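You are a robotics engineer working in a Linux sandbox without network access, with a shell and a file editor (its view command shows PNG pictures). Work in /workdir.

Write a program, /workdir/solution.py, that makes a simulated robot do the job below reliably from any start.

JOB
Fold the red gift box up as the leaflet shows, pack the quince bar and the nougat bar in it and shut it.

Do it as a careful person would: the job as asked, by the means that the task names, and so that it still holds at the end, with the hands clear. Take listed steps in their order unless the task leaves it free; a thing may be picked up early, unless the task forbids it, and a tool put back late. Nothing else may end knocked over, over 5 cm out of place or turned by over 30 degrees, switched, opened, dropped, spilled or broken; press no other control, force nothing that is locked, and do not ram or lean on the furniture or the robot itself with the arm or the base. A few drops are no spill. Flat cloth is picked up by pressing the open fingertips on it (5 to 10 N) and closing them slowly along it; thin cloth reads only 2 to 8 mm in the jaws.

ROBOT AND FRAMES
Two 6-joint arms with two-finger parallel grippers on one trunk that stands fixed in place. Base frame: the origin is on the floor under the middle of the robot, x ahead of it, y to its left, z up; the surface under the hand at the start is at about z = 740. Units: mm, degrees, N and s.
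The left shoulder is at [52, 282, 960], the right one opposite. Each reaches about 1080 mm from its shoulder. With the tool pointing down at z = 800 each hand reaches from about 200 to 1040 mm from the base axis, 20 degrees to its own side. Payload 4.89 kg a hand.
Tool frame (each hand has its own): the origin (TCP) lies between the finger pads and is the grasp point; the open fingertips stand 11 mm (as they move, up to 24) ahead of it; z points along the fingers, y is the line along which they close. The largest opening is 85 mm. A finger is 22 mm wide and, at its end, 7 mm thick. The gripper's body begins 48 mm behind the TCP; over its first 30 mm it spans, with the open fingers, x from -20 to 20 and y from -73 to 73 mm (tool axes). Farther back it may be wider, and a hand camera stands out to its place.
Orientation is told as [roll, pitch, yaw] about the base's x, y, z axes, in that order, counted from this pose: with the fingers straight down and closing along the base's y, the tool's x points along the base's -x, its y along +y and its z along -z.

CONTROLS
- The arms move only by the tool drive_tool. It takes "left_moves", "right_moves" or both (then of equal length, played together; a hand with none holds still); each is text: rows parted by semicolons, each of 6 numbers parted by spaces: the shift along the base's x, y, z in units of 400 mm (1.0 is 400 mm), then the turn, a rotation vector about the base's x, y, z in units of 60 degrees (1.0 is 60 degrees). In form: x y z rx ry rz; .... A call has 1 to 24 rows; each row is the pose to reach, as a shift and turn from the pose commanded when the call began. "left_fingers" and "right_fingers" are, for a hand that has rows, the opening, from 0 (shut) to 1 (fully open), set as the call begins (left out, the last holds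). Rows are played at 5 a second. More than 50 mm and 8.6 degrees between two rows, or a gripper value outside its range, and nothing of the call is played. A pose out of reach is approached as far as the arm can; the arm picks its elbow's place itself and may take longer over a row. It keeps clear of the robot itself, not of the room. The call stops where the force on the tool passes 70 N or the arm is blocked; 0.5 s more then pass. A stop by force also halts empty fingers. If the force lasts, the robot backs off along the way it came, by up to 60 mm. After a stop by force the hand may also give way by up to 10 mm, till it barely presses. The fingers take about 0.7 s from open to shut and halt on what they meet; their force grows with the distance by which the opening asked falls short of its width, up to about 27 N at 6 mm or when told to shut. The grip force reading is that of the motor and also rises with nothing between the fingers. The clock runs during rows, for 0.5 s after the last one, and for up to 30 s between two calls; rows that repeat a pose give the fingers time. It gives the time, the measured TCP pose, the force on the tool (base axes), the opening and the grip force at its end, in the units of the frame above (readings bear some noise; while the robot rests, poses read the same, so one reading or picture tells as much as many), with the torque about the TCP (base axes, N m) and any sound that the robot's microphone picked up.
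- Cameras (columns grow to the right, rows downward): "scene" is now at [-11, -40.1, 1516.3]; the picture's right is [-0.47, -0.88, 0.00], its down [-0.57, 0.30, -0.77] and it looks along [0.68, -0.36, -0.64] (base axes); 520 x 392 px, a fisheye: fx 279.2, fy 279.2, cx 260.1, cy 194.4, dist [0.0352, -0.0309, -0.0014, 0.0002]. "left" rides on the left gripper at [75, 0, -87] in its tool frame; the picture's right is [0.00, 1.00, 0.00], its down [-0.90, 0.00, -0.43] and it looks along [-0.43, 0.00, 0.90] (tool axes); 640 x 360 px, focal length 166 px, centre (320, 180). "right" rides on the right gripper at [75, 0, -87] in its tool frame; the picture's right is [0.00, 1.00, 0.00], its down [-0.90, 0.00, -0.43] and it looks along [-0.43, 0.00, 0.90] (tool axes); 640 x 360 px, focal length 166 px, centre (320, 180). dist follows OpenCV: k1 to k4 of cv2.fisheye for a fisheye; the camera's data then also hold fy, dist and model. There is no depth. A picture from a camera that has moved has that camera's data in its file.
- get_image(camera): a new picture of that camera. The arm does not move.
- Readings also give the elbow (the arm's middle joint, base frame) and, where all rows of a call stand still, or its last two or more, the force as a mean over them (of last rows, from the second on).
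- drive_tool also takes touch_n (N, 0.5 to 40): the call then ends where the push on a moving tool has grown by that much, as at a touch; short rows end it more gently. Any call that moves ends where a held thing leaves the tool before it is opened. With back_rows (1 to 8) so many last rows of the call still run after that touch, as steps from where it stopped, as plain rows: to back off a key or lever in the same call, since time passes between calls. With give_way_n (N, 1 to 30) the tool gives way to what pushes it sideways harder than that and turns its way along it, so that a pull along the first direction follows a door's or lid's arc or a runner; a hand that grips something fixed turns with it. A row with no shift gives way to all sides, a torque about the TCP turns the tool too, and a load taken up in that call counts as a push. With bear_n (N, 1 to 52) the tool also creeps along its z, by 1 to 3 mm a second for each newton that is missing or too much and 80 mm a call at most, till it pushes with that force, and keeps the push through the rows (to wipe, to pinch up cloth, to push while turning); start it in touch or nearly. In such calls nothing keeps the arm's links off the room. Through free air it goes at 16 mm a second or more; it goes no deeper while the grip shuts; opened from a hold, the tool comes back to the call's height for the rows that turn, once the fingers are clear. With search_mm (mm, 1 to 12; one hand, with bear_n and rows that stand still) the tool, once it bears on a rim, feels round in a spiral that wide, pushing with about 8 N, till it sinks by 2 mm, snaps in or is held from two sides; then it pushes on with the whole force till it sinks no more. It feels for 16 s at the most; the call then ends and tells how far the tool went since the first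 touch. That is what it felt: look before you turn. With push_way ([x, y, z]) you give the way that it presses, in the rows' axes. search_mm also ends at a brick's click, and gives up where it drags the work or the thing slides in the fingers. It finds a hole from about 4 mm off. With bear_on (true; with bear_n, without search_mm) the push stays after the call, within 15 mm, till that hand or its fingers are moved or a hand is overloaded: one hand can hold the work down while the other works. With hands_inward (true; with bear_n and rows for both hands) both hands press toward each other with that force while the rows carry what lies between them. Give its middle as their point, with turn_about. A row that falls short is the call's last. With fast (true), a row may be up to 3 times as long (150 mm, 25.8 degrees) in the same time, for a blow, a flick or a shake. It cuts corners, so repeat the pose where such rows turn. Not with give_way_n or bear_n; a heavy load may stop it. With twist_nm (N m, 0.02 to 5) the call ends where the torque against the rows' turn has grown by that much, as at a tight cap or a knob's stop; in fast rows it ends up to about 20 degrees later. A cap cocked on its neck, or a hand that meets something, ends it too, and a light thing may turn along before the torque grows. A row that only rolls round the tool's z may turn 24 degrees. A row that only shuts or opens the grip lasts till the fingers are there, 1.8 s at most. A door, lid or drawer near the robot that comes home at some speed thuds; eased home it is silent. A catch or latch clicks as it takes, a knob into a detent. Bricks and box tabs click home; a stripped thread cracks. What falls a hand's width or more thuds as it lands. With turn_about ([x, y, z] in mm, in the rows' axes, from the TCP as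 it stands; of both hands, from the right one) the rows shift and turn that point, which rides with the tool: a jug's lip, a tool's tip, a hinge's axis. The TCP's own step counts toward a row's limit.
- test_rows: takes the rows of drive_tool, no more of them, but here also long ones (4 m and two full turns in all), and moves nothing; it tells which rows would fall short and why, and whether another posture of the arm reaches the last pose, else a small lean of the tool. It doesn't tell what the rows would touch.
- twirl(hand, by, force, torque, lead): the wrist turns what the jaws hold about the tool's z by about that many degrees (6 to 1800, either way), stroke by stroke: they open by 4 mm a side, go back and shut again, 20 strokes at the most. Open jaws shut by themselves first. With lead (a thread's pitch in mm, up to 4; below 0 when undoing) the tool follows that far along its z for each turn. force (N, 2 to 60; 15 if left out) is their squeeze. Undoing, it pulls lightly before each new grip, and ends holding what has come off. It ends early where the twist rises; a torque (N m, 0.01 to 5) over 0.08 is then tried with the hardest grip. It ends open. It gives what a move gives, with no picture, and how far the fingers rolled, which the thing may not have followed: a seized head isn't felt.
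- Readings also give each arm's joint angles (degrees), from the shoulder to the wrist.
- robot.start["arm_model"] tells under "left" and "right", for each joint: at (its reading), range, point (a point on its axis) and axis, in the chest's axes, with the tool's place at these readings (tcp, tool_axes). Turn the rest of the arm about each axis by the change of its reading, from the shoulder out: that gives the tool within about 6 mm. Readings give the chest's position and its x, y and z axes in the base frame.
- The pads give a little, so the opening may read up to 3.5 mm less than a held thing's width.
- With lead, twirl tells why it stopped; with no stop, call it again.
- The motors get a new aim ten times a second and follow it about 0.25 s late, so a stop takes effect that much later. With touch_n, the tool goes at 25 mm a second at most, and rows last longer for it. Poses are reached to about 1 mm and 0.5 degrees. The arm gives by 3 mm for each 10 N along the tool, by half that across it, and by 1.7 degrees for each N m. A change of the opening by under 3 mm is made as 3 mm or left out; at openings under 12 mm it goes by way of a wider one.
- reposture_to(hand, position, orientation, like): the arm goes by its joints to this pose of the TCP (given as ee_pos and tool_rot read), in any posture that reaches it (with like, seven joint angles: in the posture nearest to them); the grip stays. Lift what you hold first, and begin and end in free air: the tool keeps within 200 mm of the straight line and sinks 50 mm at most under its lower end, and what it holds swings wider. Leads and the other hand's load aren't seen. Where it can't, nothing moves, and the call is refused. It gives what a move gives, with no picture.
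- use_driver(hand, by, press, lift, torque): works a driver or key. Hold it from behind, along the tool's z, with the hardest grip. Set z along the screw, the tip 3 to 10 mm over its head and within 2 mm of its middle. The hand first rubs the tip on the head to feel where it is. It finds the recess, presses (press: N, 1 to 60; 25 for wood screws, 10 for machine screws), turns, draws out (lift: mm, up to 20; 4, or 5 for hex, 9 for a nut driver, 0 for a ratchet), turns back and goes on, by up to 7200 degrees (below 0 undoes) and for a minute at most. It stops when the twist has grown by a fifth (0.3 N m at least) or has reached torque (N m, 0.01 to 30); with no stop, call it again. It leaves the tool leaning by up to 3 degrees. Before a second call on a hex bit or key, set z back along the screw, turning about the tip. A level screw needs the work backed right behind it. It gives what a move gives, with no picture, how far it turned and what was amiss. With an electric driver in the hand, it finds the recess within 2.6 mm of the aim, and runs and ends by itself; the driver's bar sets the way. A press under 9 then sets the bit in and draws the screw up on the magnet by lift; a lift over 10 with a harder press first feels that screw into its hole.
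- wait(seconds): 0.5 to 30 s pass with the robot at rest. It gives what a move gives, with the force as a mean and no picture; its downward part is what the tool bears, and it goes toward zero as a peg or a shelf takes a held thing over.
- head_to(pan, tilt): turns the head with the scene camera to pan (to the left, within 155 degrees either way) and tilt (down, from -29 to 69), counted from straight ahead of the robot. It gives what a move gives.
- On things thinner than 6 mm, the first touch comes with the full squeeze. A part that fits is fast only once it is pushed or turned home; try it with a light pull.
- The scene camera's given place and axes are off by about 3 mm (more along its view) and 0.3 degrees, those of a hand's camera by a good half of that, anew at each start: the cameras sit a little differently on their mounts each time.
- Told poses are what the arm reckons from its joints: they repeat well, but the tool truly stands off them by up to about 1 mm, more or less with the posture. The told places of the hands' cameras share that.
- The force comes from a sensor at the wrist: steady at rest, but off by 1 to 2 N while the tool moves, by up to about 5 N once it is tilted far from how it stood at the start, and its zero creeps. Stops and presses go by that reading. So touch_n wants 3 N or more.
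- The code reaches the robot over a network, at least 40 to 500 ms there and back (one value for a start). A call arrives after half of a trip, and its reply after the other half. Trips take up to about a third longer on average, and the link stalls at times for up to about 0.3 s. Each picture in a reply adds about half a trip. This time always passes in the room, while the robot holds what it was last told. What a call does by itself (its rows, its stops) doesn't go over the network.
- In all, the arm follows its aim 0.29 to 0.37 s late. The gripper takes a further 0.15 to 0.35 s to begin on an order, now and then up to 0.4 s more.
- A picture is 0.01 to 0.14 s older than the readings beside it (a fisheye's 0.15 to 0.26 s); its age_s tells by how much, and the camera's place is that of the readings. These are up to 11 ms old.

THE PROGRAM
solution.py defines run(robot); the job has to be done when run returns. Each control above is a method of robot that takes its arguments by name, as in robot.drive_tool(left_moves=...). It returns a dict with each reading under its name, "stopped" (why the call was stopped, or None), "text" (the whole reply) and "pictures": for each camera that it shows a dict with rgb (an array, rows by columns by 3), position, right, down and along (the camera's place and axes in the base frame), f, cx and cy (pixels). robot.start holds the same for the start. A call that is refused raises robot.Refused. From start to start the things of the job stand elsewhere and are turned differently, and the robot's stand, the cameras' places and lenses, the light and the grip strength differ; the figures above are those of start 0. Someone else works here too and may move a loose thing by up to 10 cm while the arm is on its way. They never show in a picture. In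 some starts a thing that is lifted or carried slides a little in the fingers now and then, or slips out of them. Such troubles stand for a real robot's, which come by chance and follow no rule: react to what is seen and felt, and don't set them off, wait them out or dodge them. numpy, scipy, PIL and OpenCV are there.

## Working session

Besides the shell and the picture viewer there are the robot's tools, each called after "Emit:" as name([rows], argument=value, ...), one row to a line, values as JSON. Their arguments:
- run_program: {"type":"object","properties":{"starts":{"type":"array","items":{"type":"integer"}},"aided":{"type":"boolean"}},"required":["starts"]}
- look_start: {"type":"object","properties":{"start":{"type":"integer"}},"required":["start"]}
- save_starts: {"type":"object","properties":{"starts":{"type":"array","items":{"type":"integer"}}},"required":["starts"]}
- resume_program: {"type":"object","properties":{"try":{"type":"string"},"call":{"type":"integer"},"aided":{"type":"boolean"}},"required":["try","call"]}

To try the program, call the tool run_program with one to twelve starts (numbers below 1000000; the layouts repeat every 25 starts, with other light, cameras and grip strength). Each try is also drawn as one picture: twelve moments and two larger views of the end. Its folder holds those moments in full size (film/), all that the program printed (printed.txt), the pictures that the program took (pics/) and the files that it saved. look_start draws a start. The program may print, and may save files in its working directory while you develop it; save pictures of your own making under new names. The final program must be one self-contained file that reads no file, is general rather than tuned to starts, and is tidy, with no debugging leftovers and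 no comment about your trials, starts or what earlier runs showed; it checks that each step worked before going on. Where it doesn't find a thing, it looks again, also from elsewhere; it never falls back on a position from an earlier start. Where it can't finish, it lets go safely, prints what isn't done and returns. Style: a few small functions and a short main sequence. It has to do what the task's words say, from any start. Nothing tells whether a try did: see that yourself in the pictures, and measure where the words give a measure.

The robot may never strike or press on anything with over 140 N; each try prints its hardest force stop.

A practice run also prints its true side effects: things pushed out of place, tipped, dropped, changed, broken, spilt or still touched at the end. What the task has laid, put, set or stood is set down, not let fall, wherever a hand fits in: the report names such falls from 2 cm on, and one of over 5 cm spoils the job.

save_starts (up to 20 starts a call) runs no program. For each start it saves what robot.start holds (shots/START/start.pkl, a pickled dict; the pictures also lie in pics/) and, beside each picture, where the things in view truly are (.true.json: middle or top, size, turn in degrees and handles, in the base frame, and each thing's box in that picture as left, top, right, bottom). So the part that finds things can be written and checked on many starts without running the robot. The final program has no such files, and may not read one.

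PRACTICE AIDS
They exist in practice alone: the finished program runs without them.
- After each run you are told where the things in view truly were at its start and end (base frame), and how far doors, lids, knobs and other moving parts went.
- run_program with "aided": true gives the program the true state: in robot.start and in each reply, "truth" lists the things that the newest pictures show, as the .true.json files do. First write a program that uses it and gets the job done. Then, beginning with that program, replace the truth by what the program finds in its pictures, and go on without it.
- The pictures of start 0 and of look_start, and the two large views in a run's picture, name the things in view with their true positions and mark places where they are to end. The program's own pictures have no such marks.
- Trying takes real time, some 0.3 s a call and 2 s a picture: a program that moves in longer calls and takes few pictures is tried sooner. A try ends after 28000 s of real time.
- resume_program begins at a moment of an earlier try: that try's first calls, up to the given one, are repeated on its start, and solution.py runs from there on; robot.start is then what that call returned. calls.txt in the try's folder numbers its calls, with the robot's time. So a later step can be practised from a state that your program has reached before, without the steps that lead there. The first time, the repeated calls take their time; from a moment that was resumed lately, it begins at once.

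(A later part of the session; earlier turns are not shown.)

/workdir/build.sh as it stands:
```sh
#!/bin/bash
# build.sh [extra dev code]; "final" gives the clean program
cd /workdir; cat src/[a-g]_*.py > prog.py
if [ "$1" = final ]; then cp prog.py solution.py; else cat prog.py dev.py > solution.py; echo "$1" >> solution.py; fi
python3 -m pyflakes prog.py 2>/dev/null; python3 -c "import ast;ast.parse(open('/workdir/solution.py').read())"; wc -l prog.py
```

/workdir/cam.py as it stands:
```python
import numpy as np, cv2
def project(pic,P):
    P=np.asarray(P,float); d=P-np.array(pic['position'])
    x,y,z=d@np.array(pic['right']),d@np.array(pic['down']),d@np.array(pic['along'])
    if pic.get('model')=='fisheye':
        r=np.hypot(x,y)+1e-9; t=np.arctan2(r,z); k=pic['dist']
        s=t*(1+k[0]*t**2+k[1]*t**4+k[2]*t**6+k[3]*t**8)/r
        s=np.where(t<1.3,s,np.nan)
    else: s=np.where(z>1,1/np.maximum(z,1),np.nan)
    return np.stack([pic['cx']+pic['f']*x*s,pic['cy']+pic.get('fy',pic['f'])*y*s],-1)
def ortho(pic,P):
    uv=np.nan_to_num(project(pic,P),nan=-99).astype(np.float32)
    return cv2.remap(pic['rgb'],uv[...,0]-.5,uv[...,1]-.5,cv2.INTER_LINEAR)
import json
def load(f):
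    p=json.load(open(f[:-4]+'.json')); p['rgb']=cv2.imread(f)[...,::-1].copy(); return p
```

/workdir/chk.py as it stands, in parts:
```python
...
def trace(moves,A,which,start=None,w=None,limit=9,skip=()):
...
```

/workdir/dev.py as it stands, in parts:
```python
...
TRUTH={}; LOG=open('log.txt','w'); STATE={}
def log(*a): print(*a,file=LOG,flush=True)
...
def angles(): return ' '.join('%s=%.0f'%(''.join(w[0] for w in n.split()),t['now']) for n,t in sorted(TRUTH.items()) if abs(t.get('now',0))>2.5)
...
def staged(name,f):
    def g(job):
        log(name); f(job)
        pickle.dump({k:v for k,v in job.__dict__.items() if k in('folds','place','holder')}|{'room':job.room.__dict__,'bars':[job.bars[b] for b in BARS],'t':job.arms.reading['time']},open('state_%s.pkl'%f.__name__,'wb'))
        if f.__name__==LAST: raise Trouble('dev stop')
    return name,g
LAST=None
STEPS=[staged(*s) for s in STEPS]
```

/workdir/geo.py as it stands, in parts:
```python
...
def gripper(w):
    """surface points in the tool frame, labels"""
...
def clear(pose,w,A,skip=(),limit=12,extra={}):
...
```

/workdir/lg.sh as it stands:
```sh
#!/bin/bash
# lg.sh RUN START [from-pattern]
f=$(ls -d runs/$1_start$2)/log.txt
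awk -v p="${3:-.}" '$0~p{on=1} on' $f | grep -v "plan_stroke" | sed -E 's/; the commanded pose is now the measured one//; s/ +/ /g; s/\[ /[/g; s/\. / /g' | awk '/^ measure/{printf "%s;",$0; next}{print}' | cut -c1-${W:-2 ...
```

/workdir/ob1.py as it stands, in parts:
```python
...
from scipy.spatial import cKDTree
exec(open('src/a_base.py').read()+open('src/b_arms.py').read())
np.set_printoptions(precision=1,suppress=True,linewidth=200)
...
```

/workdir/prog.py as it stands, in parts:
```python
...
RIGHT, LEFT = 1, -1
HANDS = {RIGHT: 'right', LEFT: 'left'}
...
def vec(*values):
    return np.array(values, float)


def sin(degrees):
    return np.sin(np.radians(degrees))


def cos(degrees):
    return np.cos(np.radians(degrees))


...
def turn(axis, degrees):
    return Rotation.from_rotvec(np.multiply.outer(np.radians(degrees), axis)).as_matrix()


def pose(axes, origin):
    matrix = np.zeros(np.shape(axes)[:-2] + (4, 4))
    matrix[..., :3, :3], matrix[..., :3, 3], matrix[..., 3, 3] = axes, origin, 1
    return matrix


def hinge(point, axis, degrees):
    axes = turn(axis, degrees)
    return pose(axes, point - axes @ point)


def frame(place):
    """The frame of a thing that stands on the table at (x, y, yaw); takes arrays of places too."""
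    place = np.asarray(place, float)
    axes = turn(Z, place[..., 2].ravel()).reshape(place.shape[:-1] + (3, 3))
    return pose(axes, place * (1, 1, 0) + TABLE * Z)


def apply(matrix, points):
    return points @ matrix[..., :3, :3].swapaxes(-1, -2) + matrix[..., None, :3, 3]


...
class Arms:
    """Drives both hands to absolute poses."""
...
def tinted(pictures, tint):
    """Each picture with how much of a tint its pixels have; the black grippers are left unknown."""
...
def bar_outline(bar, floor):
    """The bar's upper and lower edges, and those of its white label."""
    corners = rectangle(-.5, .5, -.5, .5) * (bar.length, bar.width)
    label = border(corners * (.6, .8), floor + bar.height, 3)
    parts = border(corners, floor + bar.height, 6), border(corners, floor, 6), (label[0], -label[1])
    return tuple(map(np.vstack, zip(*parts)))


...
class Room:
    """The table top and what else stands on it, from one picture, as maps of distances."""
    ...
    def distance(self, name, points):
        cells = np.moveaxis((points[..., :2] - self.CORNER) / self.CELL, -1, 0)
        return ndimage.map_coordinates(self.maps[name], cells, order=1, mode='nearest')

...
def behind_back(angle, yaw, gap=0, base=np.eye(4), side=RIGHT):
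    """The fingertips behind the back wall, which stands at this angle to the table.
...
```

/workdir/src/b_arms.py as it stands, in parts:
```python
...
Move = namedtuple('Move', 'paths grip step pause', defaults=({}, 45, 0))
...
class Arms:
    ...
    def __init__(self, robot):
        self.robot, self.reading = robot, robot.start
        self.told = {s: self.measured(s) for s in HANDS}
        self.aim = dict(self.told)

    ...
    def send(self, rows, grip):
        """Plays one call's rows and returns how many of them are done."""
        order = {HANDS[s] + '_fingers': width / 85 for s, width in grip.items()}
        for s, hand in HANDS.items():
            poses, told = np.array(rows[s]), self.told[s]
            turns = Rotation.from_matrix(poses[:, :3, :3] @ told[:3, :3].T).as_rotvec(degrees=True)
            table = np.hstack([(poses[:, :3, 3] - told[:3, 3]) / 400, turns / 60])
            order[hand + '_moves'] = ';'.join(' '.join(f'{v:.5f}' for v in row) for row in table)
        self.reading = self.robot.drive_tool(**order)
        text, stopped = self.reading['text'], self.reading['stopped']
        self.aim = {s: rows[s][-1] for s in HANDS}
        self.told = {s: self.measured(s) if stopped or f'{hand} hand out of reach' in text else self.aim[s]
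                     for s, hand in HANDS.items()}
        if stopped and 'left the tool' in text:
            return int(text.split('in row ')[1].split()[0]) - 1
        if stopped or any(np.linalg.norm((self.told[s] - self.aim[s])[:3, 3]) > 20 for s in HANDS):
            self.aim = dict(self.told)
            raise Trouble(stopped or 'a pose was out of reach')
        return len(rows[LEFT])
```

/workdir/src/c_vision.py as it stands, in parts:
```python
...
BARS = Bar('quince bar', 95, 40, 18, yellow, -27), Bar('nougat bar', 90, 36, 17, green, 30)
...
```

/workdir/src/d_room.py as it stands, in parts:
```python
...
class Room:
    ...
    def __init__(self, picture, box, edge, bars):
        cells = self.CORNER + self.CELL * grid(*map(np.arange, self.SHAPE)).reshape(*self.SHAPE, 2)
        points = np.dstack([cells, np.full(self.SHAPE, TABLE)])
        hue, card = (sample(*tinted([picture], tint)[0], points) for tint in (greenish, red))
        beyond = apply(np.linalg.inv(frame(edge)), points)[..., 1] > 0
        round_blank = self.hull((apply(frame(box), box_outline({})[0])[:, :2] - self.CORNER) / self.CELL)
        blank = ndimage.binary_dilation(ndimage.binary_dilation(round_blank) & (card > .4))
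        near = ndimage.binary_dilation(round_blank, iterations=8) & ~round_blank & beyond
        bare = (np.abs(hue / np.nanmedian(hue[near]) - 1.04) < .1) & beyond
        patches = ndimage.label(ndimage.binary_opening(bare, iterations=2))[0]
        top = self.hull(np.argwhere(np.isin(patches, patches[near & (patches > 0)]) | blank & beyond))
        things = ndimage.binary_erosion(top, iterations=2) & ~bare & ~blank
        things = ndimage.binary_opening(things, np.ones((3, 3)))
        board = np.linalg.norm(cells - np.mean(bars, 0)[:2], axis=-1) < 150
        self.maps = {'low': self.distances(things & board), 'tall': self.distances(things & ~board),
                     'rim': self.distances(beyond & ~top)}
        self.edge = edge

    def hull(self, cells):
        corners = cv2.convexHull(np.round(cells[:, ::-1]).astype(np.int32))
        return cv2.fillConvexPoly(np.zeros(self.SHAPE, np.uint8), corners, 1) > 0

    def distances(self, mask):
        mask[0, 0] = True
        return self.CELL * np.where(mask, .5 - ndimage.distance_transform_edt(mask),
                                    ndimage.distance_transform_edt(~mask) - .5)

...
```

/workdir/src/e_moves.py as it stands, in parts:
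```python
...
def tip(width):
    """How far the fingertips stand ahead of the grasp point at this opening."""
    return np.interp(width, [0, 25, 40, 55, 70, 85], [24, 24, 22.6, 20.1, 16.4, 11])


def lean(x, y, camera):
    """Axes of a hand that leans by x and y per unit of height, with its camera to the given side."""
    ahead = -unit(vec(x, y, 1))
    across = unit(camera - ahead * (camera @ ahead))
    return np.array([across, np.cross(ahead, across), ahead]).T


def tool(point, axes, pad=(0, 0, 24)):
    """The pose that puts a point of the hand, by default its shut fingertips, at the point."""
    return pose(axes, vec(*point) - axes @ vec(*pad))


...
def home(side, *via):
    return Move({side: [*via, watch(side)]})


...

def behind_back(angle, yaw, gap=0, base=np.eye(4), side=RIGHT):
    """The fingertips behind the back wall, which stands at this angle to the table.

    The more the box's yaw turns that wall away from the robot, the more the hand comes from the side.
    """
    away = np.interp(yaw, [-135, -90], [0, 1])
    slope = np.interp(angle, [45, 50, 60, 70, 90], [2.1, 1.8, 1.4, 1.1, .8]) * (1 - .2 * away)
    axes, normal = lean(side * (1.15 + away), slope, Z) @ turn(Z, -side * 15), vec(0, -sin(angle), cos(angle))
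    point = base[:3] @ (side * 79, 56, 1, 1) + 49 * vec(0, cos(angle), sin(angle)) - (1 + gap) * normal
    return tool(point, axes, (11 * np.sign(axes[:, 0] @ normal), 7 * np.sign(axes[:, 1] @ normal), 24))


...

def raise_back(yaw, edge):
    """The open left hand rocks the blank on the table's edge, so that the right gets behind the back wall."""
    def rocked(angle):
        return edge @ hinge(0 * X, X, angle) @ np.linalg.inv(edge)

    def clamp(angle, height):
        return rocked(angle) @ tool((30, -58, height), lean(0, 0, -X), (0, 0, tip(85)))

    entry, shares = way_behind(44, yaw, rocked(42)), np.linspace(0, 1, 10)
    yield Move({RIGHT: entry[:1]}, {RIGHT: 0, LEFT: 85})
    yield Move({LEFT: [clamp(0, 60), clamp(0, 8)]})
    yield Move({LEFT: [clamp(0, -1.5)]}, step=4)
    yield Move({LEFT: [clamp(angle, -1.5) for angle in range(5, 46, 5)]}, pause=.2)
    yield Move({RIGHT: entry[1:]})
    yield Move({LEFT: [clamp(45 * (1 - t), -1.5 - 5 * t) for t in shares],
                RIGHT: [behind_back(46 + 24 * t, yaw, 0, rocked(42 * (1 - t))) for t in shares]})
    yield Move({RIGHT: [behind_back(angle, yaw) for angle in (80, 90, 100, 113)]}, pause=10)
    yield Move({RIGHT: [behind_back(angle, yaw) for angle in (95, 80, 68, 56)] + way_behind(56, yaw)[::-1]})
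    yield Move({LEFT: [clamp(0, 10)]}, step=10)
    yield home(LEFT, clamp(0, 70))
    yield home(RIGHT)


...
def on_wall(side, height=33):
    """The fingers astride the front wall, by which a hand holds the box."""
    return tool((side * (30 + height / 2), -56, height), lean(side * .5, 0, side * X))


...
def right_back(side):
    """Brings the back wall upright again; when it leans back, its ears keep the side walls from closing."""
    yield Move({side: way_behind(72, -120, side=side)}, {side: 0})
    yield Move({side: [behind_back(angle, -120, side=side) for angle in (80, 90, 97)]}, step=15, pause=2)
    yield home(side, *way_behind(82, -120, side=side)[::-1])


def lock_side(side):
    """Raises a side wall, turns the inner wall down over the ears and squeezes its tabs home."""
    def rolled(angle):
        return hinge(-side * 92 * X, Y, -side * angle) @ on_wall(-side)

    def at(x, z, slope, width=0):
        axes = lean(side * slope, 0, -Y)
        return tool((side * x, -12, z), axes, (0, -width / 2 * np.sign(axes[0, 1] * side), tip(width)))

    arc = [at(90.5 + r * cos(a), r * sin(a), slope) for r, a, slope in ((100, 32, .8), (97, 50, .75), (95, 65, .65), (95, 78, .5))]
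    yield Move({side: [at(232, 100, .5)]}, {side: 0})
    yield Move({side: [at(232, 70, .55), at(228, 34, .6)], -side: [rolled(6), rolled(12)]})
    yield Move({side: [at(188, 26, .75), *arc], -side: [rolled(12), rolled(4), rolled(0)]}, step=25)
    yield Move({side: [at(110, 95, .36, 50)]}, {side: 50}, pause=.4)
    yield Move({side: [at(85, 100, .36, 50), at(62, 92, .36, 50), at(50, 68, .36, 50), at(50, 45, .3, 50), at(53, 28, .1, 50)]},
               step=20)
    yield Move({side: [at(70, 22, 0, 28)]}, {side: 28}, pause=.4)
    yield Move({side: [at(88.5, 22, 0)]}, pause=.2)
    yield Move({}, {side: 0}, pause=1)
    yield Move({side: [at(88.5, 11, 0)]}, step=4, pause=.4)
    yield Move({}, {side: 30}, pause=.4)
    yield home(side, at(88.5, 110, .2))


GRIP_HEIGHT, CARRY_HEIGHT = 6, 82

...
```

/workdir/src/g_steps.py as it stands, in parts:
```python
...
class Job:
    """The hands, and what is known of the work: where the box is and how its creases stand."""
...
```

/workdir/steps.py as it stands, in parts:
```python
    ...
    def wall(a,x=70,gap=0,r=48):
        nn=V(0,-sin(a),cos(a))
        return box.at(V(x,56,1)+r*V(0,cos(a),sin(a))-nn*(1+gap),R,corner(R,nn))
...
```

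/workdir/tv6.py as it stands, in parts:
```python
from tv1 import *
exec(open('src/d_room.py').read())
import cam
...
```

```bash
cd /workdir && ./lg.sh 029 2 'measure back'; echo; ./lg.sh 029 13 'measure back'
```

```text
 measure back 52.0; t160 at [661 159 -135.] moved 1 q0.30 err [-1.2 1 0.2] 
 measure back 88.0; t201 at [662 159 -136.] moved 4 q0.36 err [-0.5 -0.7 0.1] fw=88
 measure front 86.0;fold the ears in
 t205 at [663 159 -136.] moved 1 q0.40 err [-0.9 0.1 0.1] 
 plan_bench [712.7 133.5 -135.9] 29
 t217 at [715 133 -136.] moved 2 q0.23 err [-2 2.3 0.1] bw=85 fw=90 lbe=-9
 measure back 76.0; measure ('back ear', 1) 88.0; measure ('front ear', 1) 92.0; t242 inspect q0.25 err [-0.9 0.1 0.1] bw=76 fw=90 lbe=-9 rbe=88 rfe=90
 t249 at [715 133 -136.] moved 2 q0.38 err [-1.9 2.2 -0.1] fw=88 rbe=88 rfe=90
 plan_bench [714.8 132.8 -106.1] 49
 t263 at [714 132 -106.] moved 1 q0.23 err [-0.5 0.2 0 ] bw=76 fw=90 rbe=88 rfe=90
 measure back 78.0; measure ('back ear', -1) 130.0; measure ('front ear', -1) 90.0; t289 inspect q0.23 err [-1.9 0.3 -0.1] bw=76 fw=90 lbe=88 lfe=89 rbe=88 rfe=90
fold and lock the side walls
 plan_bench [714.8 107.8 -86.1] 26
 t296 at [714 107 -86.] moved 1 q0.24 err [-0 0.2 0.2] bw=76 fw=90 lbe=88 lfe=88 rbe=88 rfe=90
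 measure back 78.0; t300 inspect q0.23 err [-0.7 0.9 -0.1] 
 measure back 88.0; t318 inspect q0.23 err [-0.7 0.9 -0.1] bw=87 fw=90 lbe=88 lfe=88 rbe=88 rfe=90
 measure back 86.0; measure ('outer', -1) 90.0; t345 inspect q0.25 err [0.3 0.8 -0.1] bw=86 fw=90 lfe=90 liw=97 low=90 lwt=82 rbe=87 rfe=89
 t352 at [715 108 -86.] moved 1 q0.45 err [-0.3 1.5 -0 ] fw=90 lbe=90 liw=97 low=90 lwt=82 rbe=87 rfe=89
 plan_bench [715.4 108.4 -116 ] 27
 t366 at [717 108 -116.] moved 2 q0.32 err [-0.6 1.3 0.1] bw=85 fw=90 liw=97 low=90 lwt=82 rbe=87 rfe=89
 measure back 86.0; t371 inspect q0.28 err [-0.1 -0.7 -0 ] 
 measure back 90.0; t387 inspect q0.28 err [-0.1 -0.7 -0 ] bw=91 fw=90 liw=97 low=90 lwt=82 rbe=87 rfe=89
 measure back 90.0; measure ('outer', 1) 90.0; t413 inspect q0.28 err [-0.1 -0.7 -0 ] bw=91 fw=90 liw=97 low=90 lwt=83 rbe=90 rfe=90 riw=99 row=90 rwt=81
pack the bars
 plan_bench [715.4 108.4 -116 ] 67
 t422 at [717 108 -116.] moved 2 q0.44 err [-0.5 1.1 -0.1] bw=91 fw=90 liw=97 low=90 lwt=83 riw=98 row=90 rwt=81
 see_bar quince bar [466.5 -149.8 -0.7] [([464.0, -151.0, 757.0], 179.0, 0)] w 84.8
 see_bar quince bar [728.7 133.4 -26.7] [([727.0, 133.0, 824.0], 154.0, 0)] w 40.0
 see_bar quince bar [732 131.8 -26.7] [([729.0, 132.0, 751.0], 154.0, 0)] w 46.0
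 t453 at [718 108 -116.] moved 1 q0.43 err [-0.4 1.5 -0.3] 
 see_bar nougat bar [465.4 -234.5 -7.7] [([458.0, -235.0, 756.0], 172.0, 0)] w 85.2
 see_bar nougat bar [705.1 84.1 -23.5] [([699.0, 84.0, 827.0], 154.0, 0)] w 32.8
 see_bar nougat bar [703.1 83.1 -24.4] [([701.0, 83.0, 750.0], 154.0, 0)] w 42.0
fold the lid's wings and tuck flap
 t485 at [718 108 -116.] moved 0 q0.44 err [-0.6 1.5 -0.2] 
 plan_bench [667.6 107.9 -106.2] 41
 t499 at [668 108 -105.] moved 2 q0.30 err [-0.4 1.7 0.5] 
 t544 at [668 108 -106.] moved 1 q0.37 err [-0.2 0.6 0.1] fw=90 liw=96 llw=91 low=90 lwt=83 rbe=90 riw=98 row=90 rwt=81 tf=59
 plan_bench [667.7 108 -105.9] 44
shut the lid
 t573 at [670 108 -106.] moved 2 q0.35 err [-0.4 1.6 -0.1] bw=84 fw=90 liw=96 llw=91 low=90 lwt=83 riw=98 rlw=93 row=90 rwt=82 tf=59
 >> 595.3 stopped in row 5 (left hand): the held thing left the tool
 >> 601.6 stopped in row 4 (left hand): the held thing left the tool
 t616 at [666 112 -103.] moved 11 q0.36 err [-0.6 1.6 0.1] bw=91 fw=88 liw=96 llw=91 low=90 lwt=83 l=91 riw=93 rlw=93 row=90 rwt=86 tf=89
 measure lid 84.0;

 measure back 52.0; t180 at [675 168 -137.] moved 1 q0.26 err [0.4 1.4 0.3] 
 measure back 84.0; t224 at [674 168 -137.] moved 0 q0.29 err [0.6 1.2 0.2] 
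 measure back 90.0; t265 at [677 166 -139.] moved 6 q0.37 err [0.5 0.9 -0.6] fw=87
 measure front 84.0;fold the ears in
 t271 at [678 165 -138.] moved 1 q0.43 err [0.4 1.9 -0.3] 
 plan_bench [703 140.3 -138.3] 29
 t284 at [706 136 -139.] moved 5 q0.26 err [1 5.2 -0.6] bw=90 fw=90 lbe=-17
 measure back 78.0; measure ('back ear', 1) 126.0; measure ('front ear', 1) 82.0; t308 inspect q0.15 err [0.4 0.5 -0.3] bw=78 fw=90 lbe=-17 rbe=88 rfe=89
 t315 at [705 137 -138.] moved 4 q0.38 err [1.1 4 -0.4] fw=88 rbe=88 rfe=89
 plan_bench [704.9 137.3 -108.4] 46
 t328 at [707 137 -108.] moved 3 q0.23 err [-0.2 2.5 -0.4] bw=78 fw=90 rbe=88 rfe=89
 measure back 80.0; measure ('back ear', -1) 122.0; measure ('front ear', -1) 26.0; t353 inspect q0.23 err [0.7 0.1 -0.4] bw=80 fw=90 lbe=89 lfe=89 rbe=88 rfe=89
fold and lock the side walls
 plan_bench [679.9 112.3 -88.4] 44
 t359 at [682 113 -88.] moved 2 q0.22 err [-0.4 1.6 0.7] 
 measure back 80.0; t363 inspect q0.20 err [0.7 -0.1 0.6] 
 measure back 90.0; t380 inspect q0.20 err [0.7 -0.2 -0.4] bw=91 fw=90 lbe=89 lfe=89 rbe=88 rfe=89
 >> 399.2 heard: click, click
 measure back 90.0; measure ('outer', -1) 130.0; t406 inspect q0.20 err [0.7 -0.2 -0.4] bw=90 fw=90 lfe=90 liw=92 low=90 lwt=88 rbe=88 rfe=89
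 t413 at [682 114 -89.] moved 3 q0.41 err [-1.3 2 -0.6] fw=90 liw=92 low=90 lwt=88 rbe=88 rfe=89
 plan_bench [706.9 114.4 -108.6] 33
 t426 at [712 113 -109.] moved 5 q0.28 err [-0.8 5.8 -0.2] bw=90 fw=90 liw=92 low=90 lwt=88 rbe=88 rfe=89
 measure back 88.0; t430 inspect q0.25 err [-0.6 0.8 0.4] 
 >> 450.7 heard: click, click
 measure back 88.0; measure ('outer', 1) 84.0; t458 inspect q0.26 err [-1.3 -0.5 0.4] bw=90 fw=90 liw=92 low=90 lwt=88 rbe=90 rfe=90 riw=92 row=90 rwt=89
pack the bars
 plan_bench [706.9 114.4 -108.6] 70
 t467 at [710 113 -108.] moved 4 q0.41 err [-1.1 3 0.6] bw=90 fw=90 liw=92 low=90 lwt=88 riw=92 row=90 rwt=89
 see_bar quince bar [427.4 -205.9 -64.9] [([430.0, -203.0, 757.0], -65.0, 0)] w 85.2
 see_bar quince bar [720 135.7 -19 ] [([718.0, 139.0, 826.0], -18.0, 0)] w 40.0
 see_bar quince bar [718.7 135.7 -18.4] [([717.0, 139.0, 751.0], -18.0, 0)] w 46.5
 t497 at [710 113 -108.] moved 0 q0.43 err [-1.3 2.6 0.6] 
 see_bar nougat bar [506.4 -178.4 -72 ] [([508.0, -171.0, 756.0], -72.0, 0)] w 85.2
 see_bar nougat bar [698.7 83 -18.8] [([696.0, 87.0, 829.0], -19.0, 0)] w 34.7
 see_bar nougat bar [699.4 83.6 -20 ] [([698.0, 86.0, 750.0], -19.0, 0)] w 41.9
fold the lid's wings and tuck flap
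 t528 at [710 113 -108.] moved 0 q0.43 err [-1.2 3 0.6] 
 plan_bench [710.2 138.2 -98.4] 28
 t540 at [712 138 -99.] moved 2 q0.27 err [-1.5 1.8 0.1] bw=90 fw=90 lbe=90 liw=92 low=90 lwt=88 riw=92 row=90 rwt=88
 t584 at [712 138 -99.] moved 2 q0.44 err [-0.9 2 -0.6] bw=90 fw=90 lbe=90 liw=92 llw=90 low=90 lwt=88 riw=92 row=90 rwt=88 tf=59
 plan_bench [687.1 112.7 -98.6] 34
 t596 at [693 112 -99.] moved 6 q0.32 err [-0.8 5.5 -0.9] bw=89 fw=90 liw=92 llw=90 low=90 lwt=88 riw=92 row=90 rwt=88 tf=59
shut the lid
 t617 at [691 113 -99.] moved 5 q0.42 err [-0.7 2.8 -0.4] bw=89 fw=90 liw=92 llw=85 low=90 lwt=88 riw=92 rlw=92 row=90 rwt=88 tf=59
 >> 633.1 stopped in row 3 (left hand): the held thing left the tool
 t658 at [690 116 -98.] moved 6 q0.39 err [-1.6 2.7 0.3] bw=91 fw=90 liw=92 llw=88 low=90 lwt=88 l=91 riw=92 rlw=91 row=90 rwt=88 tf=88
 measure lid 86.0;
```

```bash
cd /workdir
cat >> dev.py <<'E'
VERBOSE=False
_send2=Arms.send
def send2(self,rows,grip):
    try: return _send2(self,rows,grip)
    finally:
        if VERBOSE:
            r=self.reading; TRUTH.update({t['name'].replace('red gift box ',''):t for t in r.get('truth',[])}); a=angles().split(); old=STATE.get('v',[]); STATE['v']=a
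            log('   . t%.0f'%r['time'],'L',np.round(r['left_ft_force']),r['left_gripper_width'],'R',np.round(r['right_ft_force']),r['right_gripper_width'],' '.join(x for x in a if x not in old))
Arms.send=send2
def resumed(robot,folder,step,**over):
    d=pickle.load(open(f'/workdir/runs/{folder}/state_{step}.pkl','rb')); job=Job(robot)
    job.room=Room.__new__(Room); job.room.__dict__.update(d['room']); job.bars=dict(zip(BARS,d['bars']))
    job.folds,job.place,job.holder=d['folds'],d['place'],d['holder']; job.__dict__.update(over); return job
def run_from(folder,step,**over):
    def run(robot):
        job=resumed(robot,folder,step,**over); names=[f.__wrapped__.__name__ for _,f in STEPS]
        try:
            for _,f in STEPS[names.index(step)+1:]: f(job)
        except Trouble as t: log('TROUBLE',t); print(t)
    return run
E
sed -i 's/^    return name,g$/    g.__wrapped__=f; return name,g/' dev.py
grep -n "14[0-9]\.[0-9] s\|19[0-9]\.[0-9] s" runs/029_start5/calls.txt
./build.sh "
def run(robot):
    global VERBOSE
    job=resumed(robot,'029_start5','survey',place=vec(655,146,-91),folds={'back':58}); VERBOSE=True
    job.look(); log(angles())
    ms=list(crease_back(-91,58,152))
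    job.play(ms[:4]); job.arms.pictures('scene','right'); log(angles())
    for p in ms[4].paths[1]: job.play([Move({1:[p]})])
    job.play(ms[5:]); job.look(); log(angles())
"
```

```text
62:62 140.5 s drive_tool
63:63 143.0 s drive_tool
64:64 145.9 s drive_tool
65:65 148.0 s drive_tool
66:66 148.1 s get_image
67:67 148.2 s get_image
68:68 148.4 s get_image
79:79 191.5 s drive_tool
80:80 193.6 s drive_tool
81:81 193.7 s get_image
82:82 193.8 s get_image
83:83 194.1 s get_image
84:84 198.2 s drive_tool
85:85 199.5 s drive_tool
1099 prog.py
```

```bash
cd /workdir && cat > q6.py <<'E'
from prog import *
import cam,glob
np.set_printoptions(precision=1,suppress=True,linewidth=200)
def singles(run):
    fs=sorted(glob.glob(f'runs/{run}/pics/*_right.png')); 
    return [f for f in fs if not glob.glob(f[:-13]+'%03d_left.png'%(int(f[-13:-10])-1)) and '000_' not in f]
Q,N=BARS; ims=[]
for run,cs in (('029_start2',[(0,Q,(464,-151,179),8),(3,N,(458,-235,172),8),(4,N,(699,84,154),78)]),('029_start13',[(0,Q,(430,-203,-65),8),(3,N,(508,-171,-72),8),(4,N,(696,87,-19),80)])):
    fs=singles(run)
    for k,bar,t,fl in cs:
        p=cam.load(fs[k]); uv=cam.project(p,apply(frame(t),bar_outline(bar,fl)[0])); c=uv.mean(0).astype(int); x0,y0=c[0]-50,c[1]-60
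        im=cv2.resize(p['rgb'][y0:y0+120,x0:x0+100,::-1],None,fx=2,fy=2); tn=np.nan_to_num(tinted([p],bar.tint)[0][1],nan=.5)[y0:y0+120,x0:x0+100]
        tn=cv2.resize(np.dstack([tn*255]*3).astype(np.uint8),None,fx=2,fy=2)
        for u in uv: cv2.circle(tn,(int((u[0]-x0)*2),int((u[1]-y0)*2)),0,(0,0,255),1)
        ims.append(np.vstack([im,tn]))
cv2.imwrite('v/a.png',np.hstack(ims))
E
python3 q6.py
```

```text
/workdir/q6.py:11: RuntimeWarning: invalid value encountered in cast
  p=cam.load(fs[k]); uv=cam.project(p,apply(frame(t),bar_outline(bar,fl)[0])); c=uv.mean(0).astype(int); x0,y0=c[0]-50,c[1]-60
/workdir/q6.py:11: RuntimeWarning: overflow encountered in scalar subtract
  p=cam.load(fs[k]); uv=cam.project(p,apply(frame(t),bar_outline(bar,fl)[0])); c=uv.mean(0).astype(int); x0,y0=c[0]-50,c[1]-60
/workdir/q6.py:12: RuntimeWarning: overflow encountered in scalar add
  im=cv2.resize(p['rgb'][y0:y0+120,x0:x0+100,::-1],None,fx=2,fy=2); tn=np.nan_to_num(tinted([p],bar.tint)[0][1],nan=.5)[y0:y0+120,x0:x0+100]
Traceback (most recent call last):
  File "/workdir/q6.py", line 12, in <module>
    im=cv2.resize(p['rgb'][y0:y0+120,x0:x0+100,::-1],None,fx=2,fy=2); tn=np.nan_to_num(tinted([p],bar.tint)[0][1],nan=.5)[y0:y0+120,x0:x0+100]
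cv2.error: OpenCV(4.12.0) /io/opencv/modules/imgproc/src/resize.cpp:4208: error: (-215:Assertion failed) !ssize.empty() in function 'resize'
```

View /workdir/v/a.png

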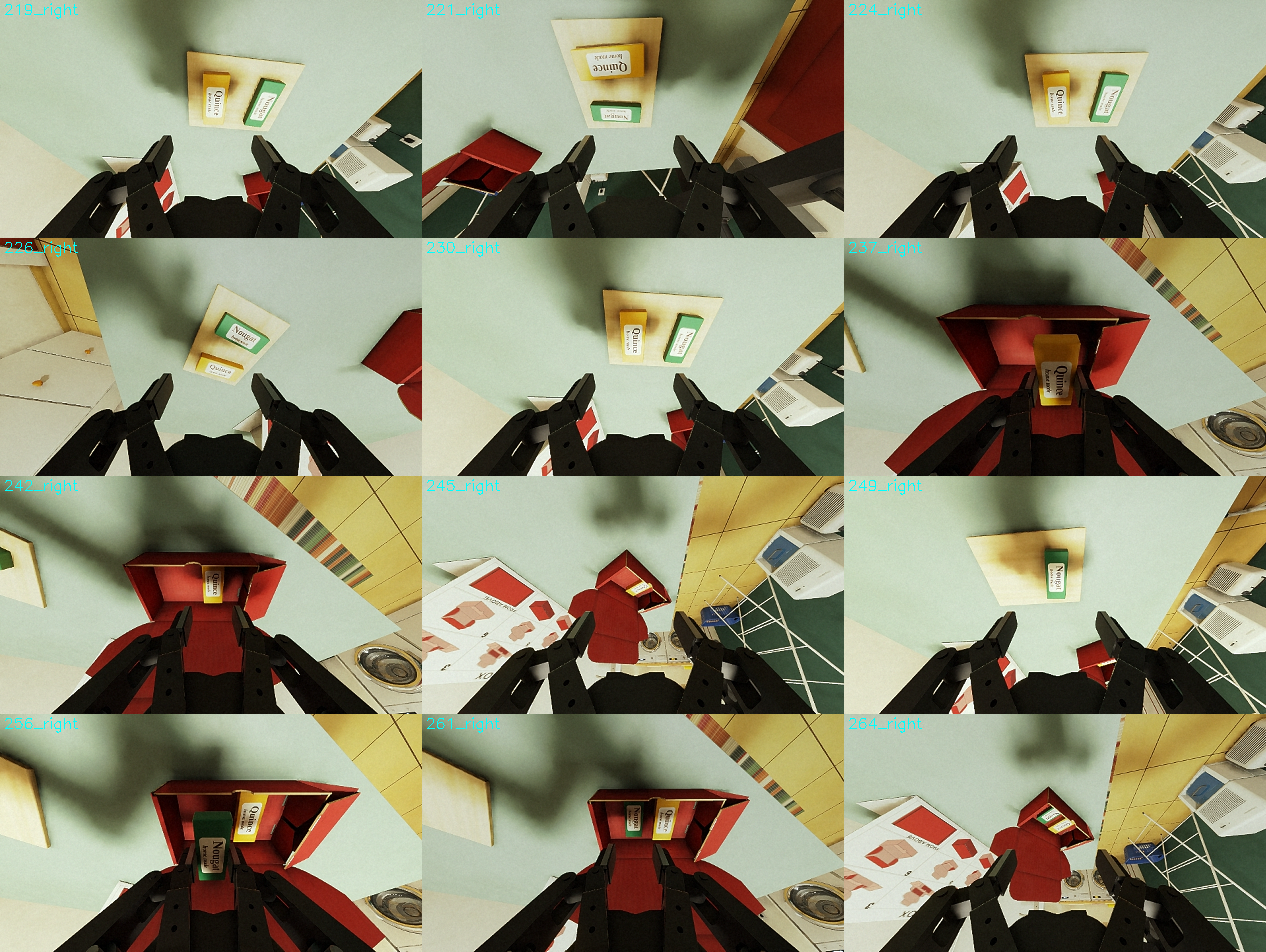

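```bash
cd /workdir && sed -i "s/    fs=singles(run)/    fs=singles(run); fs=fs[-6:]; print([f[-13:] for f in fs])/" q6.py && ls runs/029_start2/pics/*.png | sed 's/.*\///;s/.png//' | tail -32 | tr '\n' ' '; python3 q6.py
```

```text
203_right 204_scene 218_left 219_right 220_scene 224_left 225_right 226_scene 230_right 236_right 242_right 244_left 245_right 246_scene 250_right 256_right 262_right 264_left 265_right 266_scene 271_left 272_right 273_scene 290_left 291_right 292_scene 303_left 304_right 305_scene 325_left 326_right 327_scene ['230_right.png', '236_right.png', '242_right.png', '250_right.png', '256_right.png', '262_right.png']
['247_right.png', '253_right.png', '259_right.png', '267_right.png', '273_right.png', '279_right.png']
```

Emit:
resume_program(try="runs/029_start5", call=68, aided=true)

```text
start 5: the program ran to its end; ended at 196 s after 27 calls; force stops 0; side effects: none; picture: runs/030_start5/film.png
truly, at the start (base frame, mm): red gift box middle [775.0, 216.0, 741.0], turned -46.0 degrees; quince bar middle [749.0, -221.0, 757.0], turned -17.0 degrees; red gift box inside top [778.0, 219.0, 742.0], turned -46.0 degrees; nougat bar middle [778.0, -142.0, 756.0], turned -24.0 degrees; red gift box left wall top middle [669.0, 326.0, 741.0], turned to 0.0 degrees (shut 90.0, open 0.0); red gift box left back ear middle [757.0, 356.0, 741.0], turned to 0.0 degrees (shut 90.0, open 0.0); red gift box left inner wall middle [647.0, 349.0, 741.0], turned to 0.0 degrees (shut 90.0, open 0.0); red gift box left outer wall middle [691.0, 303.0, 741.0], turned to -0.0 degrees (shut 90.0, open 0.0); red gift box left lid wing middle [826.0, 412.0, 741.0], turned to 0.0 degrees (shut 90.0, open 0.0); red gift box left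 front ear middle [636.0, 239.0, 741.0], turned to -0.0 degrees (shut 90.0, open 0.0); red gift box back wall middle [837.0, 276.0, 741.0], turned to -0.0 degrees (shut 90.0, open 0.0); red gift box lid middle [898.0, 335.0, 741.0], turned to 0.0 degrees (shut 90.0, open 0.0); red gift box front wall middle [714.0, 157.0, 741.0], turned to 0.0 degrees (shut 90.0, open 0.0); sweets board middle [763.0, -181.0, 744.0], turned -20.0 degrees; red gift box tuck flap middle [957.0, 392.0, 741.0], turned to -0.0 degrees (shut 90.0, open 0.0); red gift box right back ear middle [915.0, 194.0, 741.0], turned to 0.0 degrees (shut 90.0, open 0.0)
truly, at the end (base frame, mm): red gift box middle [656.0, 149.0, 741.0], turned -91.0 degrees; quince bar middle [749.0, -221.0, 757.0], turned -17.0 degrees; red gift box inside top [660.0, 149.0, 742.0], turned -91.0 degrees; nougat bar middle [778.0, -142.0, 756.0], turned -24.0 degrees; red gift box right lid wing middle [733.0, 42.0, 855.0], turned to 0.0 degrees (shut 90.0, open 0.0); red gift box left lid wing middle [737.0, 252.0, 855.0], turned to 0.0 degrees (shut 90.0, open 0.0); red gift box right front ear middle [570.0, 37.0, 740.0], turned to 0.0 degrees (shut 90.0, open 0.0); red gift box left front ear middle [574.0, 263.0, 740.0], turned to 0.0 degrees (shut 90.0, open 0.0); red gift box right outer wall middle [654.0, 28.0, 741.0], turned to 0.2 degrees (shut 90.0, open 0.0); red gift box left outer wall middle [659.0, 270.0, 741.0], turned to 0.2 degrees (shut 90.0, open 0.0); red gift box tuck flap middle [751.0, 147.0, 934.0], turned to -0.0 degrees (shut 90.0, open 0.0); red gift box right wall top middle [653.0, -5.0, 741.0], turned to 0.3 degrees (shut 90.0, open 0.0); red gift box left wall top middle [659.0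, 302.0, 741.0], turned to -0.0 degrees (shut 90.0, open 0.0); red gift box lid middle [735.0, 147.0, 854.0], turned to -0.2 degrees (shut 90.0, open 0.0); red gift box front wall middle [571.0, 150.0, 740.0], turned to -1.1 degrees (shut 90.0, open 0.0); red gift box right inner wall middle [653.0, -36.0, 742.0], turned to 0.0 degrees (shut 90.0, open 0.0)
truly, parts that move: red gift box left wall top turns from 90 (shut) to 0 (open) degrees: 0 at the start, 0 to 0 on the way, -0 at the end; red gift box left back ear turns from 90 (shut) to 0 (open) degrees: 0 at the start, -11.3 to 0 on the way, -11.3 at the end; red gift box left inner wall turns from 90 (shut) to 0 (open) degrees: 0 at the start, 0 to 0 on the way, -0 at the end; red gift box left outer wall turns from 90 (shut) to 0 (open) degrees: -0 at the start, -0 to 0.2 on the way, 0.2 at the end; red gift box left lid wing turns from 90 (shut) to 0 (open) degrees: 0 at the start, 0 to 0.1 on the way, 0 at the end; red gift box left front ear turns from 90 (shut) to 0 (open) degrees: -0 at the start, -0 to -0 on the way, 0 at the end; red gift box back wall turns from 90 (shut) to 0 (open) degrees: -0 at the start, -1.5 to 148 on the way, 78.7 at the end; red gift box lid turns from 90 (shut) to 0 (open) degrees: 0 at the start, -4 to 0.1 on the way, -0.2 at the end
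```

```bash
cd /workdir && ./lg.sh 030 5; cat runs/030_start5/printed.txt | tail -3
```

```text
  t152 L [0 0 0.] 0.0 R [-2 -0 -3.] 0.0 bw=56
  t153 L [-0 1 15.] 0.0 R [-2 -0 -3.] 0.0 
  t158 L [0 -1 15.] 0.0 R [-2 1 -1.] 0.0 
  t162 L [-0 1 16.] 0.0 R [2 0 4.] 0.0 bw=147 l=-3 rbe=-19
  t167 L [-0 1 15.] 0.0 R [2 0 4.] 0.0 bw=148 l=-4 rbe=-21
  t172 L [-0 1 15.] 0.0 R [1 0 4.] 0.0 rbe=-22
  t177 L [-1 1 16.] 0.0 R [1 0 4.] 0.0 
  t178 L [-0 1 16.] 0.0 R [1 0 4.] 0.0 
bw=148 l=-4 rbe=-22
  t180 L [-1 1 15.] 0.0 R [1 0 4.] 0.0 
  t180 L [-1 1 16.] 0.0 R [-3 0 -1.] 0.0 bw=138 rbe=-10
  t181 L [-1 1 16.] 0.0 R [-2 0 -2.] 0.0 bw=126 rbe=-8
  t182 L [-1 1 16.] 0.0 R [-2 1 -1.] 0.0 bw=116
  t183 L [0 1 15.] 0.0 R [-4 -0 8.] 0.0 bw=102 lbe=-11
  t184 L [0 1 16.] 0.0 R [-2 1 5.] 0.0 bw=89 rbe=-11
  t185 L [-0 1 16.] 0.0 R [-2 -1 1.] 0.0 bw=78 rbe=-14
  t187 L [-1 0 16.] 0.0 R [-2 1 -1.] 0.0 bw=79 rbe=-7
  t189 L [0 1 15.] 0.0 R [-2 1 -1.] 0.0 
  t192 L [-0 0 15.] 0.0 R [-2 -1 -2.] 0.0 
  t196 L [-1 -0 1.] 0.0 R [-2 0 -2.] 0.0 
```

View /workdir/v/a.png

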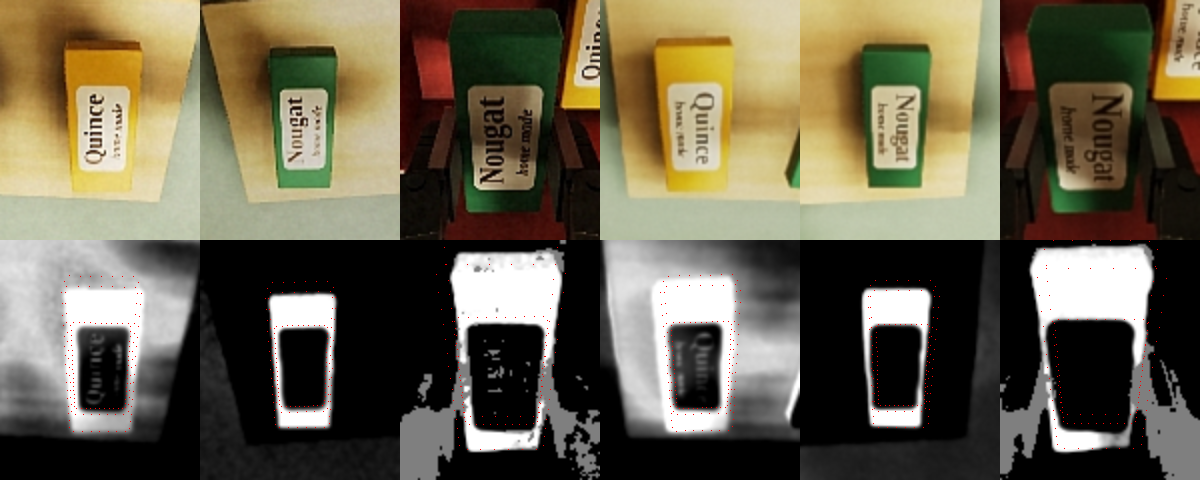

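```bash
cd /workdir && cat > q3.py <<'E'
from chk import *
import pickle
for s in (2,13):
    st=pickle.load(open(f'runs/029_start{s}/state_survey.pkl','rb')); room=Room.__new__(Room); room.__dict__.update(st['room']); print([room.distance('low',b[None]) for b in st['bars']])
for yaw in (-135,-91):
  for a in (90,110,148):
    T=behind_back(a,yaw); n=vec(0,-sin(a),cos(a)); print(yaw,a,'axes.n',T[:3,:3].T@n,'TCP',T[:3,3],geo.clear((T[:3,3]+740*Z,T[:3,:3]),0,{'bw':a},(),12))
    G,lab=geo.gripper(0); W=apply(T,G); d=(W-vec(0,56,1))@n; u=(W-vec(0,56,1))@vec(0,cos(a),sin(a)); k=d>0
    print('     in front of plane:',set(lab[k]), W[k,0].min() if k.any() else '',u[k].min() if k.any() else '')
E
python3 q3.py
```

```text
[array([-45.8]), array([3.5])]
[array([-45.]), array([5.])]
-135 90 axes.n [ 0.5 -0.7  0.5] TCP [93.8 79.  56.8] bw:f- 1, lid:f- 8, beR:f- 1, wR:f- 9
     in front of plane: {np.str_('k-'), np.str_('cam')} 129.42644962743475 92.54032243170946
-135 110 axes.n [ 0.2 -0.7  0.6] TCP [93.8 62.1 54.2] bw:f- 2, lid:f- 9, beR:f- 2, wR:f- 12
     in front of plane: set()  
-135 148 axes.n [-0.4 -0.6  0.7] TCP [86.9 25.2 51.9] bw:f- 3, lid:f- 6, beR:f- 3, wR:f- 7
     in front of plane: set()  
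-91 90 axes.n [ 0.4 -0.9  0.3] TCP [100.6  73.6  51.8] bw:f- 0, lid:f- 9, beR:f- 1, wR:f- 10
     in front of plane: {np.str_('body'), np.str_('k-'), np.str_('cam'), np.str_('f-')} 85.49066089794155 41.60796515226512
-91 110 axes.n [ 0.  -0.9  0.4] TCP [100.6  56.8  49.2] bw:f- 1, lid:f- 9, beR:f- 1, wR:f- 11
     in front of plane: {np.str_('k-'), np.str_('f-')} 86.1442688911655 30.252594545820767
-91 148 axes.n [-0.6 -0.7  0.5] TCP [93.9 23.6 49. ] bw:f- 2, lid:f- 5, beR:f- 2, wR:f- 7
     in front of plane: set()  
```

```bash
cd /workdir && python3 - <<'E'
p='src/e_moves.py'; s=open(p).read()
a=s.index('def behind_back'); b=s.index('def raise_back')
s=s[:a]+'''def behind_back(angle, yaw=0, gap=0, base=np.eye(4), side=RIGHT):
    """The fingertips behind the back wall, which stands at this angle to the table.

    Where the box's yaw turns a low wall away from the robot, the hand comes more from the side to reach it.
    """
    away = np.interp(yaw, [-135, -90], [0, 1]) * np.interp(angle, [52, 72], [1, 0])
    slope = np.interp(angle, [45, 50, 60, 70, 90], [2.1, 1.8, 1.4, 1.15, 1]) * (1 - .2 * away)
    axes, normal = lean(side * (1.15 + away), slope, Z) @ turn(Z, -side * 15), vec(0, -sin(angle), cos(angle))
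    foot = base[:3] @ (side * np.interp(angle, [55, 80], [79, 72]), 56, 1, 1)
    return tool(foot + 49 * vec(0, cos(angle), sin(angle)) - (1 + gap) * normal, axes,
                (11 * np.sign(axes[:, 0] @ normal), 7 * np.sign(axes[:, 1] @ normal), 24))


def way_behind(angle, yaw=0, base=np.eye(4), side=RIGHT):
    """From the waiting place round the wing to behind the back wall."""
    near = behind_back(angle, yaw, 9, base, side)
    beside = pose(np.eye(3), (side * 110, 5, 15)) @ near
    return [tool((side * 200, 20, 160), lean(side, .4, vec(side * .3, -1, 1))), beside, near]


'''+s[b:]
s=s.replace("way_behind(72, -120, side=side)","way_behind(72, side=side)").replace("behind_back(angle, -120, side=side)","behind_back(angle, side=side)").replace("way_behind(82, -120, side=side)","way_behind(82, side=side)")
a=s.index('def lock_side'); b=s.index('GRIP_HEIGHT, CARRY')
s=s[:a]+'''def at_side(side, x, z, slope, width=0):
    """The inner fingertip at x and z beside or over a side wall."""
    axes = lean(side * slope, 0, -Y)
    return tool((side * x, -12, z), axes, (0, -width / 2 * np.sign(axes[0, 1] * side), tip(width)))


def raise_side(side):
    """The holding hand tips the box so that a finger gets under the side wall and raises it."""
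    def rolled(angle):
        return hinge(-side * 92 * X, Y, -side * angle) @ on_wall(-side)

    at = partial(at_side, side)
    arc = [at(90.5 + r * cos(a), r * sin(a), slope)
           for r, a, slope in ((100, 32, .8), (97, 50, .75), (95, 65, .65), (95, 78, .5))]
    yield Move({side: [at(232, 100, .5)]}, {side: 0})
    yield Move({side: [at(232, 70, .55), at(228, 30, .6)], -side: [rolled(7), rolled(14)]})
    yield Move({side: [at(188, 24, .75), *arc], -side: [rolled(14), rolled(4), rolled(0)]}, step=25)
    yield Move({side: [at(110, 95, .36, 50)]}, {side: 50}, pause=.4)
    yield Move({side: [at(85, 100, .36, 50), at(62, 92, .36, 50), at(50, 68, .36, 50)]}, step=20)


def catch_side(side):
    """Gets astride a side wall that has sprung half open, and stands it up."""
    at = partial(at_side, side)
    yield Move({side: [at(130, 150, 1, 85), at(75, 94, 1, 85)]}, {side: 85})
    yield Move({side: [at(34, 104, 1, 85)]}, step=15)
    yield Move({side: [at(58, 80, 1, 50)]}, {side: 50}, pause=.4)
    yield Move({side: [at(50, 68, .5, 50)]}, step=15)


def tuck_side(side):
    """Turns the inner wall down over the ears and squeezes it against the outer one."""
    at = partial(at_side, side)
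    yield Move({side: [at(50, 45, .3, 50), at(53, 28, .1, 50)]}, step=20)
    yield Move({side: [at(70, 22, 0, 28)]}, {side: 28}, pause=.4)
    yield Move({side: [at(88.5, 22, 0)]}, pause=.2)
    yield Move({}, {side: 0}, pause=1)
    yield Move({side: [at(88.5, 11, 0)]}, step=4, pause=.4)


def leave_side(side):
    yield Move({}, {side: 30}, pause=.4)
    yield Move({side: [at_side(side, 88.5, 90, 0)]})


def press_side(side, y, depth):
    """Presses on the top of a side wall to drive its tabs home."""
    def at(height):
        return tool((side * 88, y, height), lean(0, 0, vec(side, -.6, 0)))

    yield Move({side: [at(90), at(68)]}, {side: 0})
    yield Move({side: [at(62 - depth)]}, step=4, pause=.6)
    yield Move({side: [at(90)]}, step=15)


'''+s[b:]
open(p,'w').write(s)
p='src/b_arms.py'; s=open(p).read()
s=s.replace("        self.robot, self.reading = robot, robot.start\n","        self.robot, self.reading, self.clicks = robot, robot.start, 0\n")
s=s.replace("        self.aim = {s: rows[s][-1] for s in HANDS}\n","        self.clicks += text.count('click')\n        self.aim = {s: rows[s][-1] for s in HANDS}\n")
open(p,'w').write(s)
p='src/d_room.py'; s=open(p).read()
s=s.replace("self.distances(things & board)","self.distances(self.hull(np.argwhere(things & board)))")
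open(p,'w').write(s)
E
cat > q3.py <<'E'
from chk import *
for yaw in (-135,-91):
  for a in (50,56,62,70,80,90,110,148):
    T=behind_back(a,yaw); print(yaw,a,geo.clear((T[:3,3]+740*Z,T[:3,:3]),0,{'bw':a},(),12))
A={'bw':89,'fw':90,**{k+n:90 for k in('be','fe') for n in 'RL'}}
S={**A,'owR':50,'wtR':42,'iwR':68}; U={**A,'owR':90,'wtR':42,'iwR':68}; K={**A,'owR':90,'wtR':85,'iwR':95}
trace(catch_side(1),[S,U,U],[0,2,3],{-1:on_wall(-1)},limit=12)
trace([*leave_side(1),*press_side(1,0,10),home(1)],K,[1,2,5],{-1:on_wall(-1),1:at_side(1,88.5,11,0)},limit=12)
E
python3 q3.py; python3 - <<'E'
import pickle,re
r=pickle.load(open('/workdir/shots/0/start.pkl','rb')); print([k for k in r if k not in('pictures',)])
E
```

```text
-135 50 bw:f- 1, lid:f- 5, beR:f- 3, wR:cam 3
-135 56 bw:f- 2, lid:f- 5, beR:f- 3, wR:cam 5
-135 62 bw:f- 1, lid:f- 6, beR:f- 3, wR:cam 5
-135 70 bw:f- 2, lid:f- 6, beR:f- 4, wR:cam 6
-135 80 bw:f- 1, lid:f- 6, beR:f- 6, wR:f- 8
-135 90 bw:f- 1, lid:f- 7, beR:f- 6, wR:f- 9
-135 110 bw:f- 1, lid:f- 9, beR:f- 8, wR:f- 12
-135 148 bw:f- 1, lid:f- 6, beR:f- 9, wR:f- 10
-91 50 bw:f- 0, lid:f- 5, beR:f- 0, wR:k- 5
-91 56 bw:f- 0, lid:f- 6, beR:f- 0, wR:k- 6
-91 62 bw:f- 1, lid:f- 6, beR:f- 1, wR:cam 6
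-91 70 bw:f- 1, lid:f- 6, beR:f- 3, wR:cam 6
-91 80 bw:f- 1, lid:f- 6, beR:f- 6, wR:f- 8
-91 90 bw:f- 1, lid:f- 7, beR:f- 6, wR:f- 9
-91 110 bw:f- 1, lid:f- 9, beR:f- 8, wR:f- 12
-91 148 bw:f- 1, lid:f- 6, beR:f- 9, wR:f- 10
  move 0 right 
  move 2 right 1/1 feR:f- 5, beR:f- 8, owR:f- 3
  move 3 right 1/3 feR:f- 6, beR:f- 8, owR:f- 4 | 2/3 feR:f- 6, beR:f- 9, owR:f- 4, wtR:f- 12 | 3/3 feR:f- 6, beR:f- 9, owR:f- 4, wtR:f- 11
  move 1 right 
  move 2 right 3/10 tuck:block 10 | 4/10 tuck:block 6 | 5/10 tuck:block 4 | 9/10 tuck:block 9, wR:k- 2 | 10/10 lid:block 10, tuck:block 9, wR:k- 1, owR:f+ 7, wtR:f- 6, iwR:f+ 7
  move 5 right 
['stopped', 'text', 'time', 'left_ee_pos', 'left_tool_rot', 'left_ft_force', 'left_moment', 'left_gripper_width', 'left_finger_force', 'left_joint angles', 'left_elbow', 'right_ee_pos', 'right_tool_rot', 'right_ft_force', 'right_moment', 'right_gripper_width', 'right_finger_force', 'right_joint angles', 'right_elbow', 'chest position', 'chest axes', 'head pan, tilt', 'arm_model']
```

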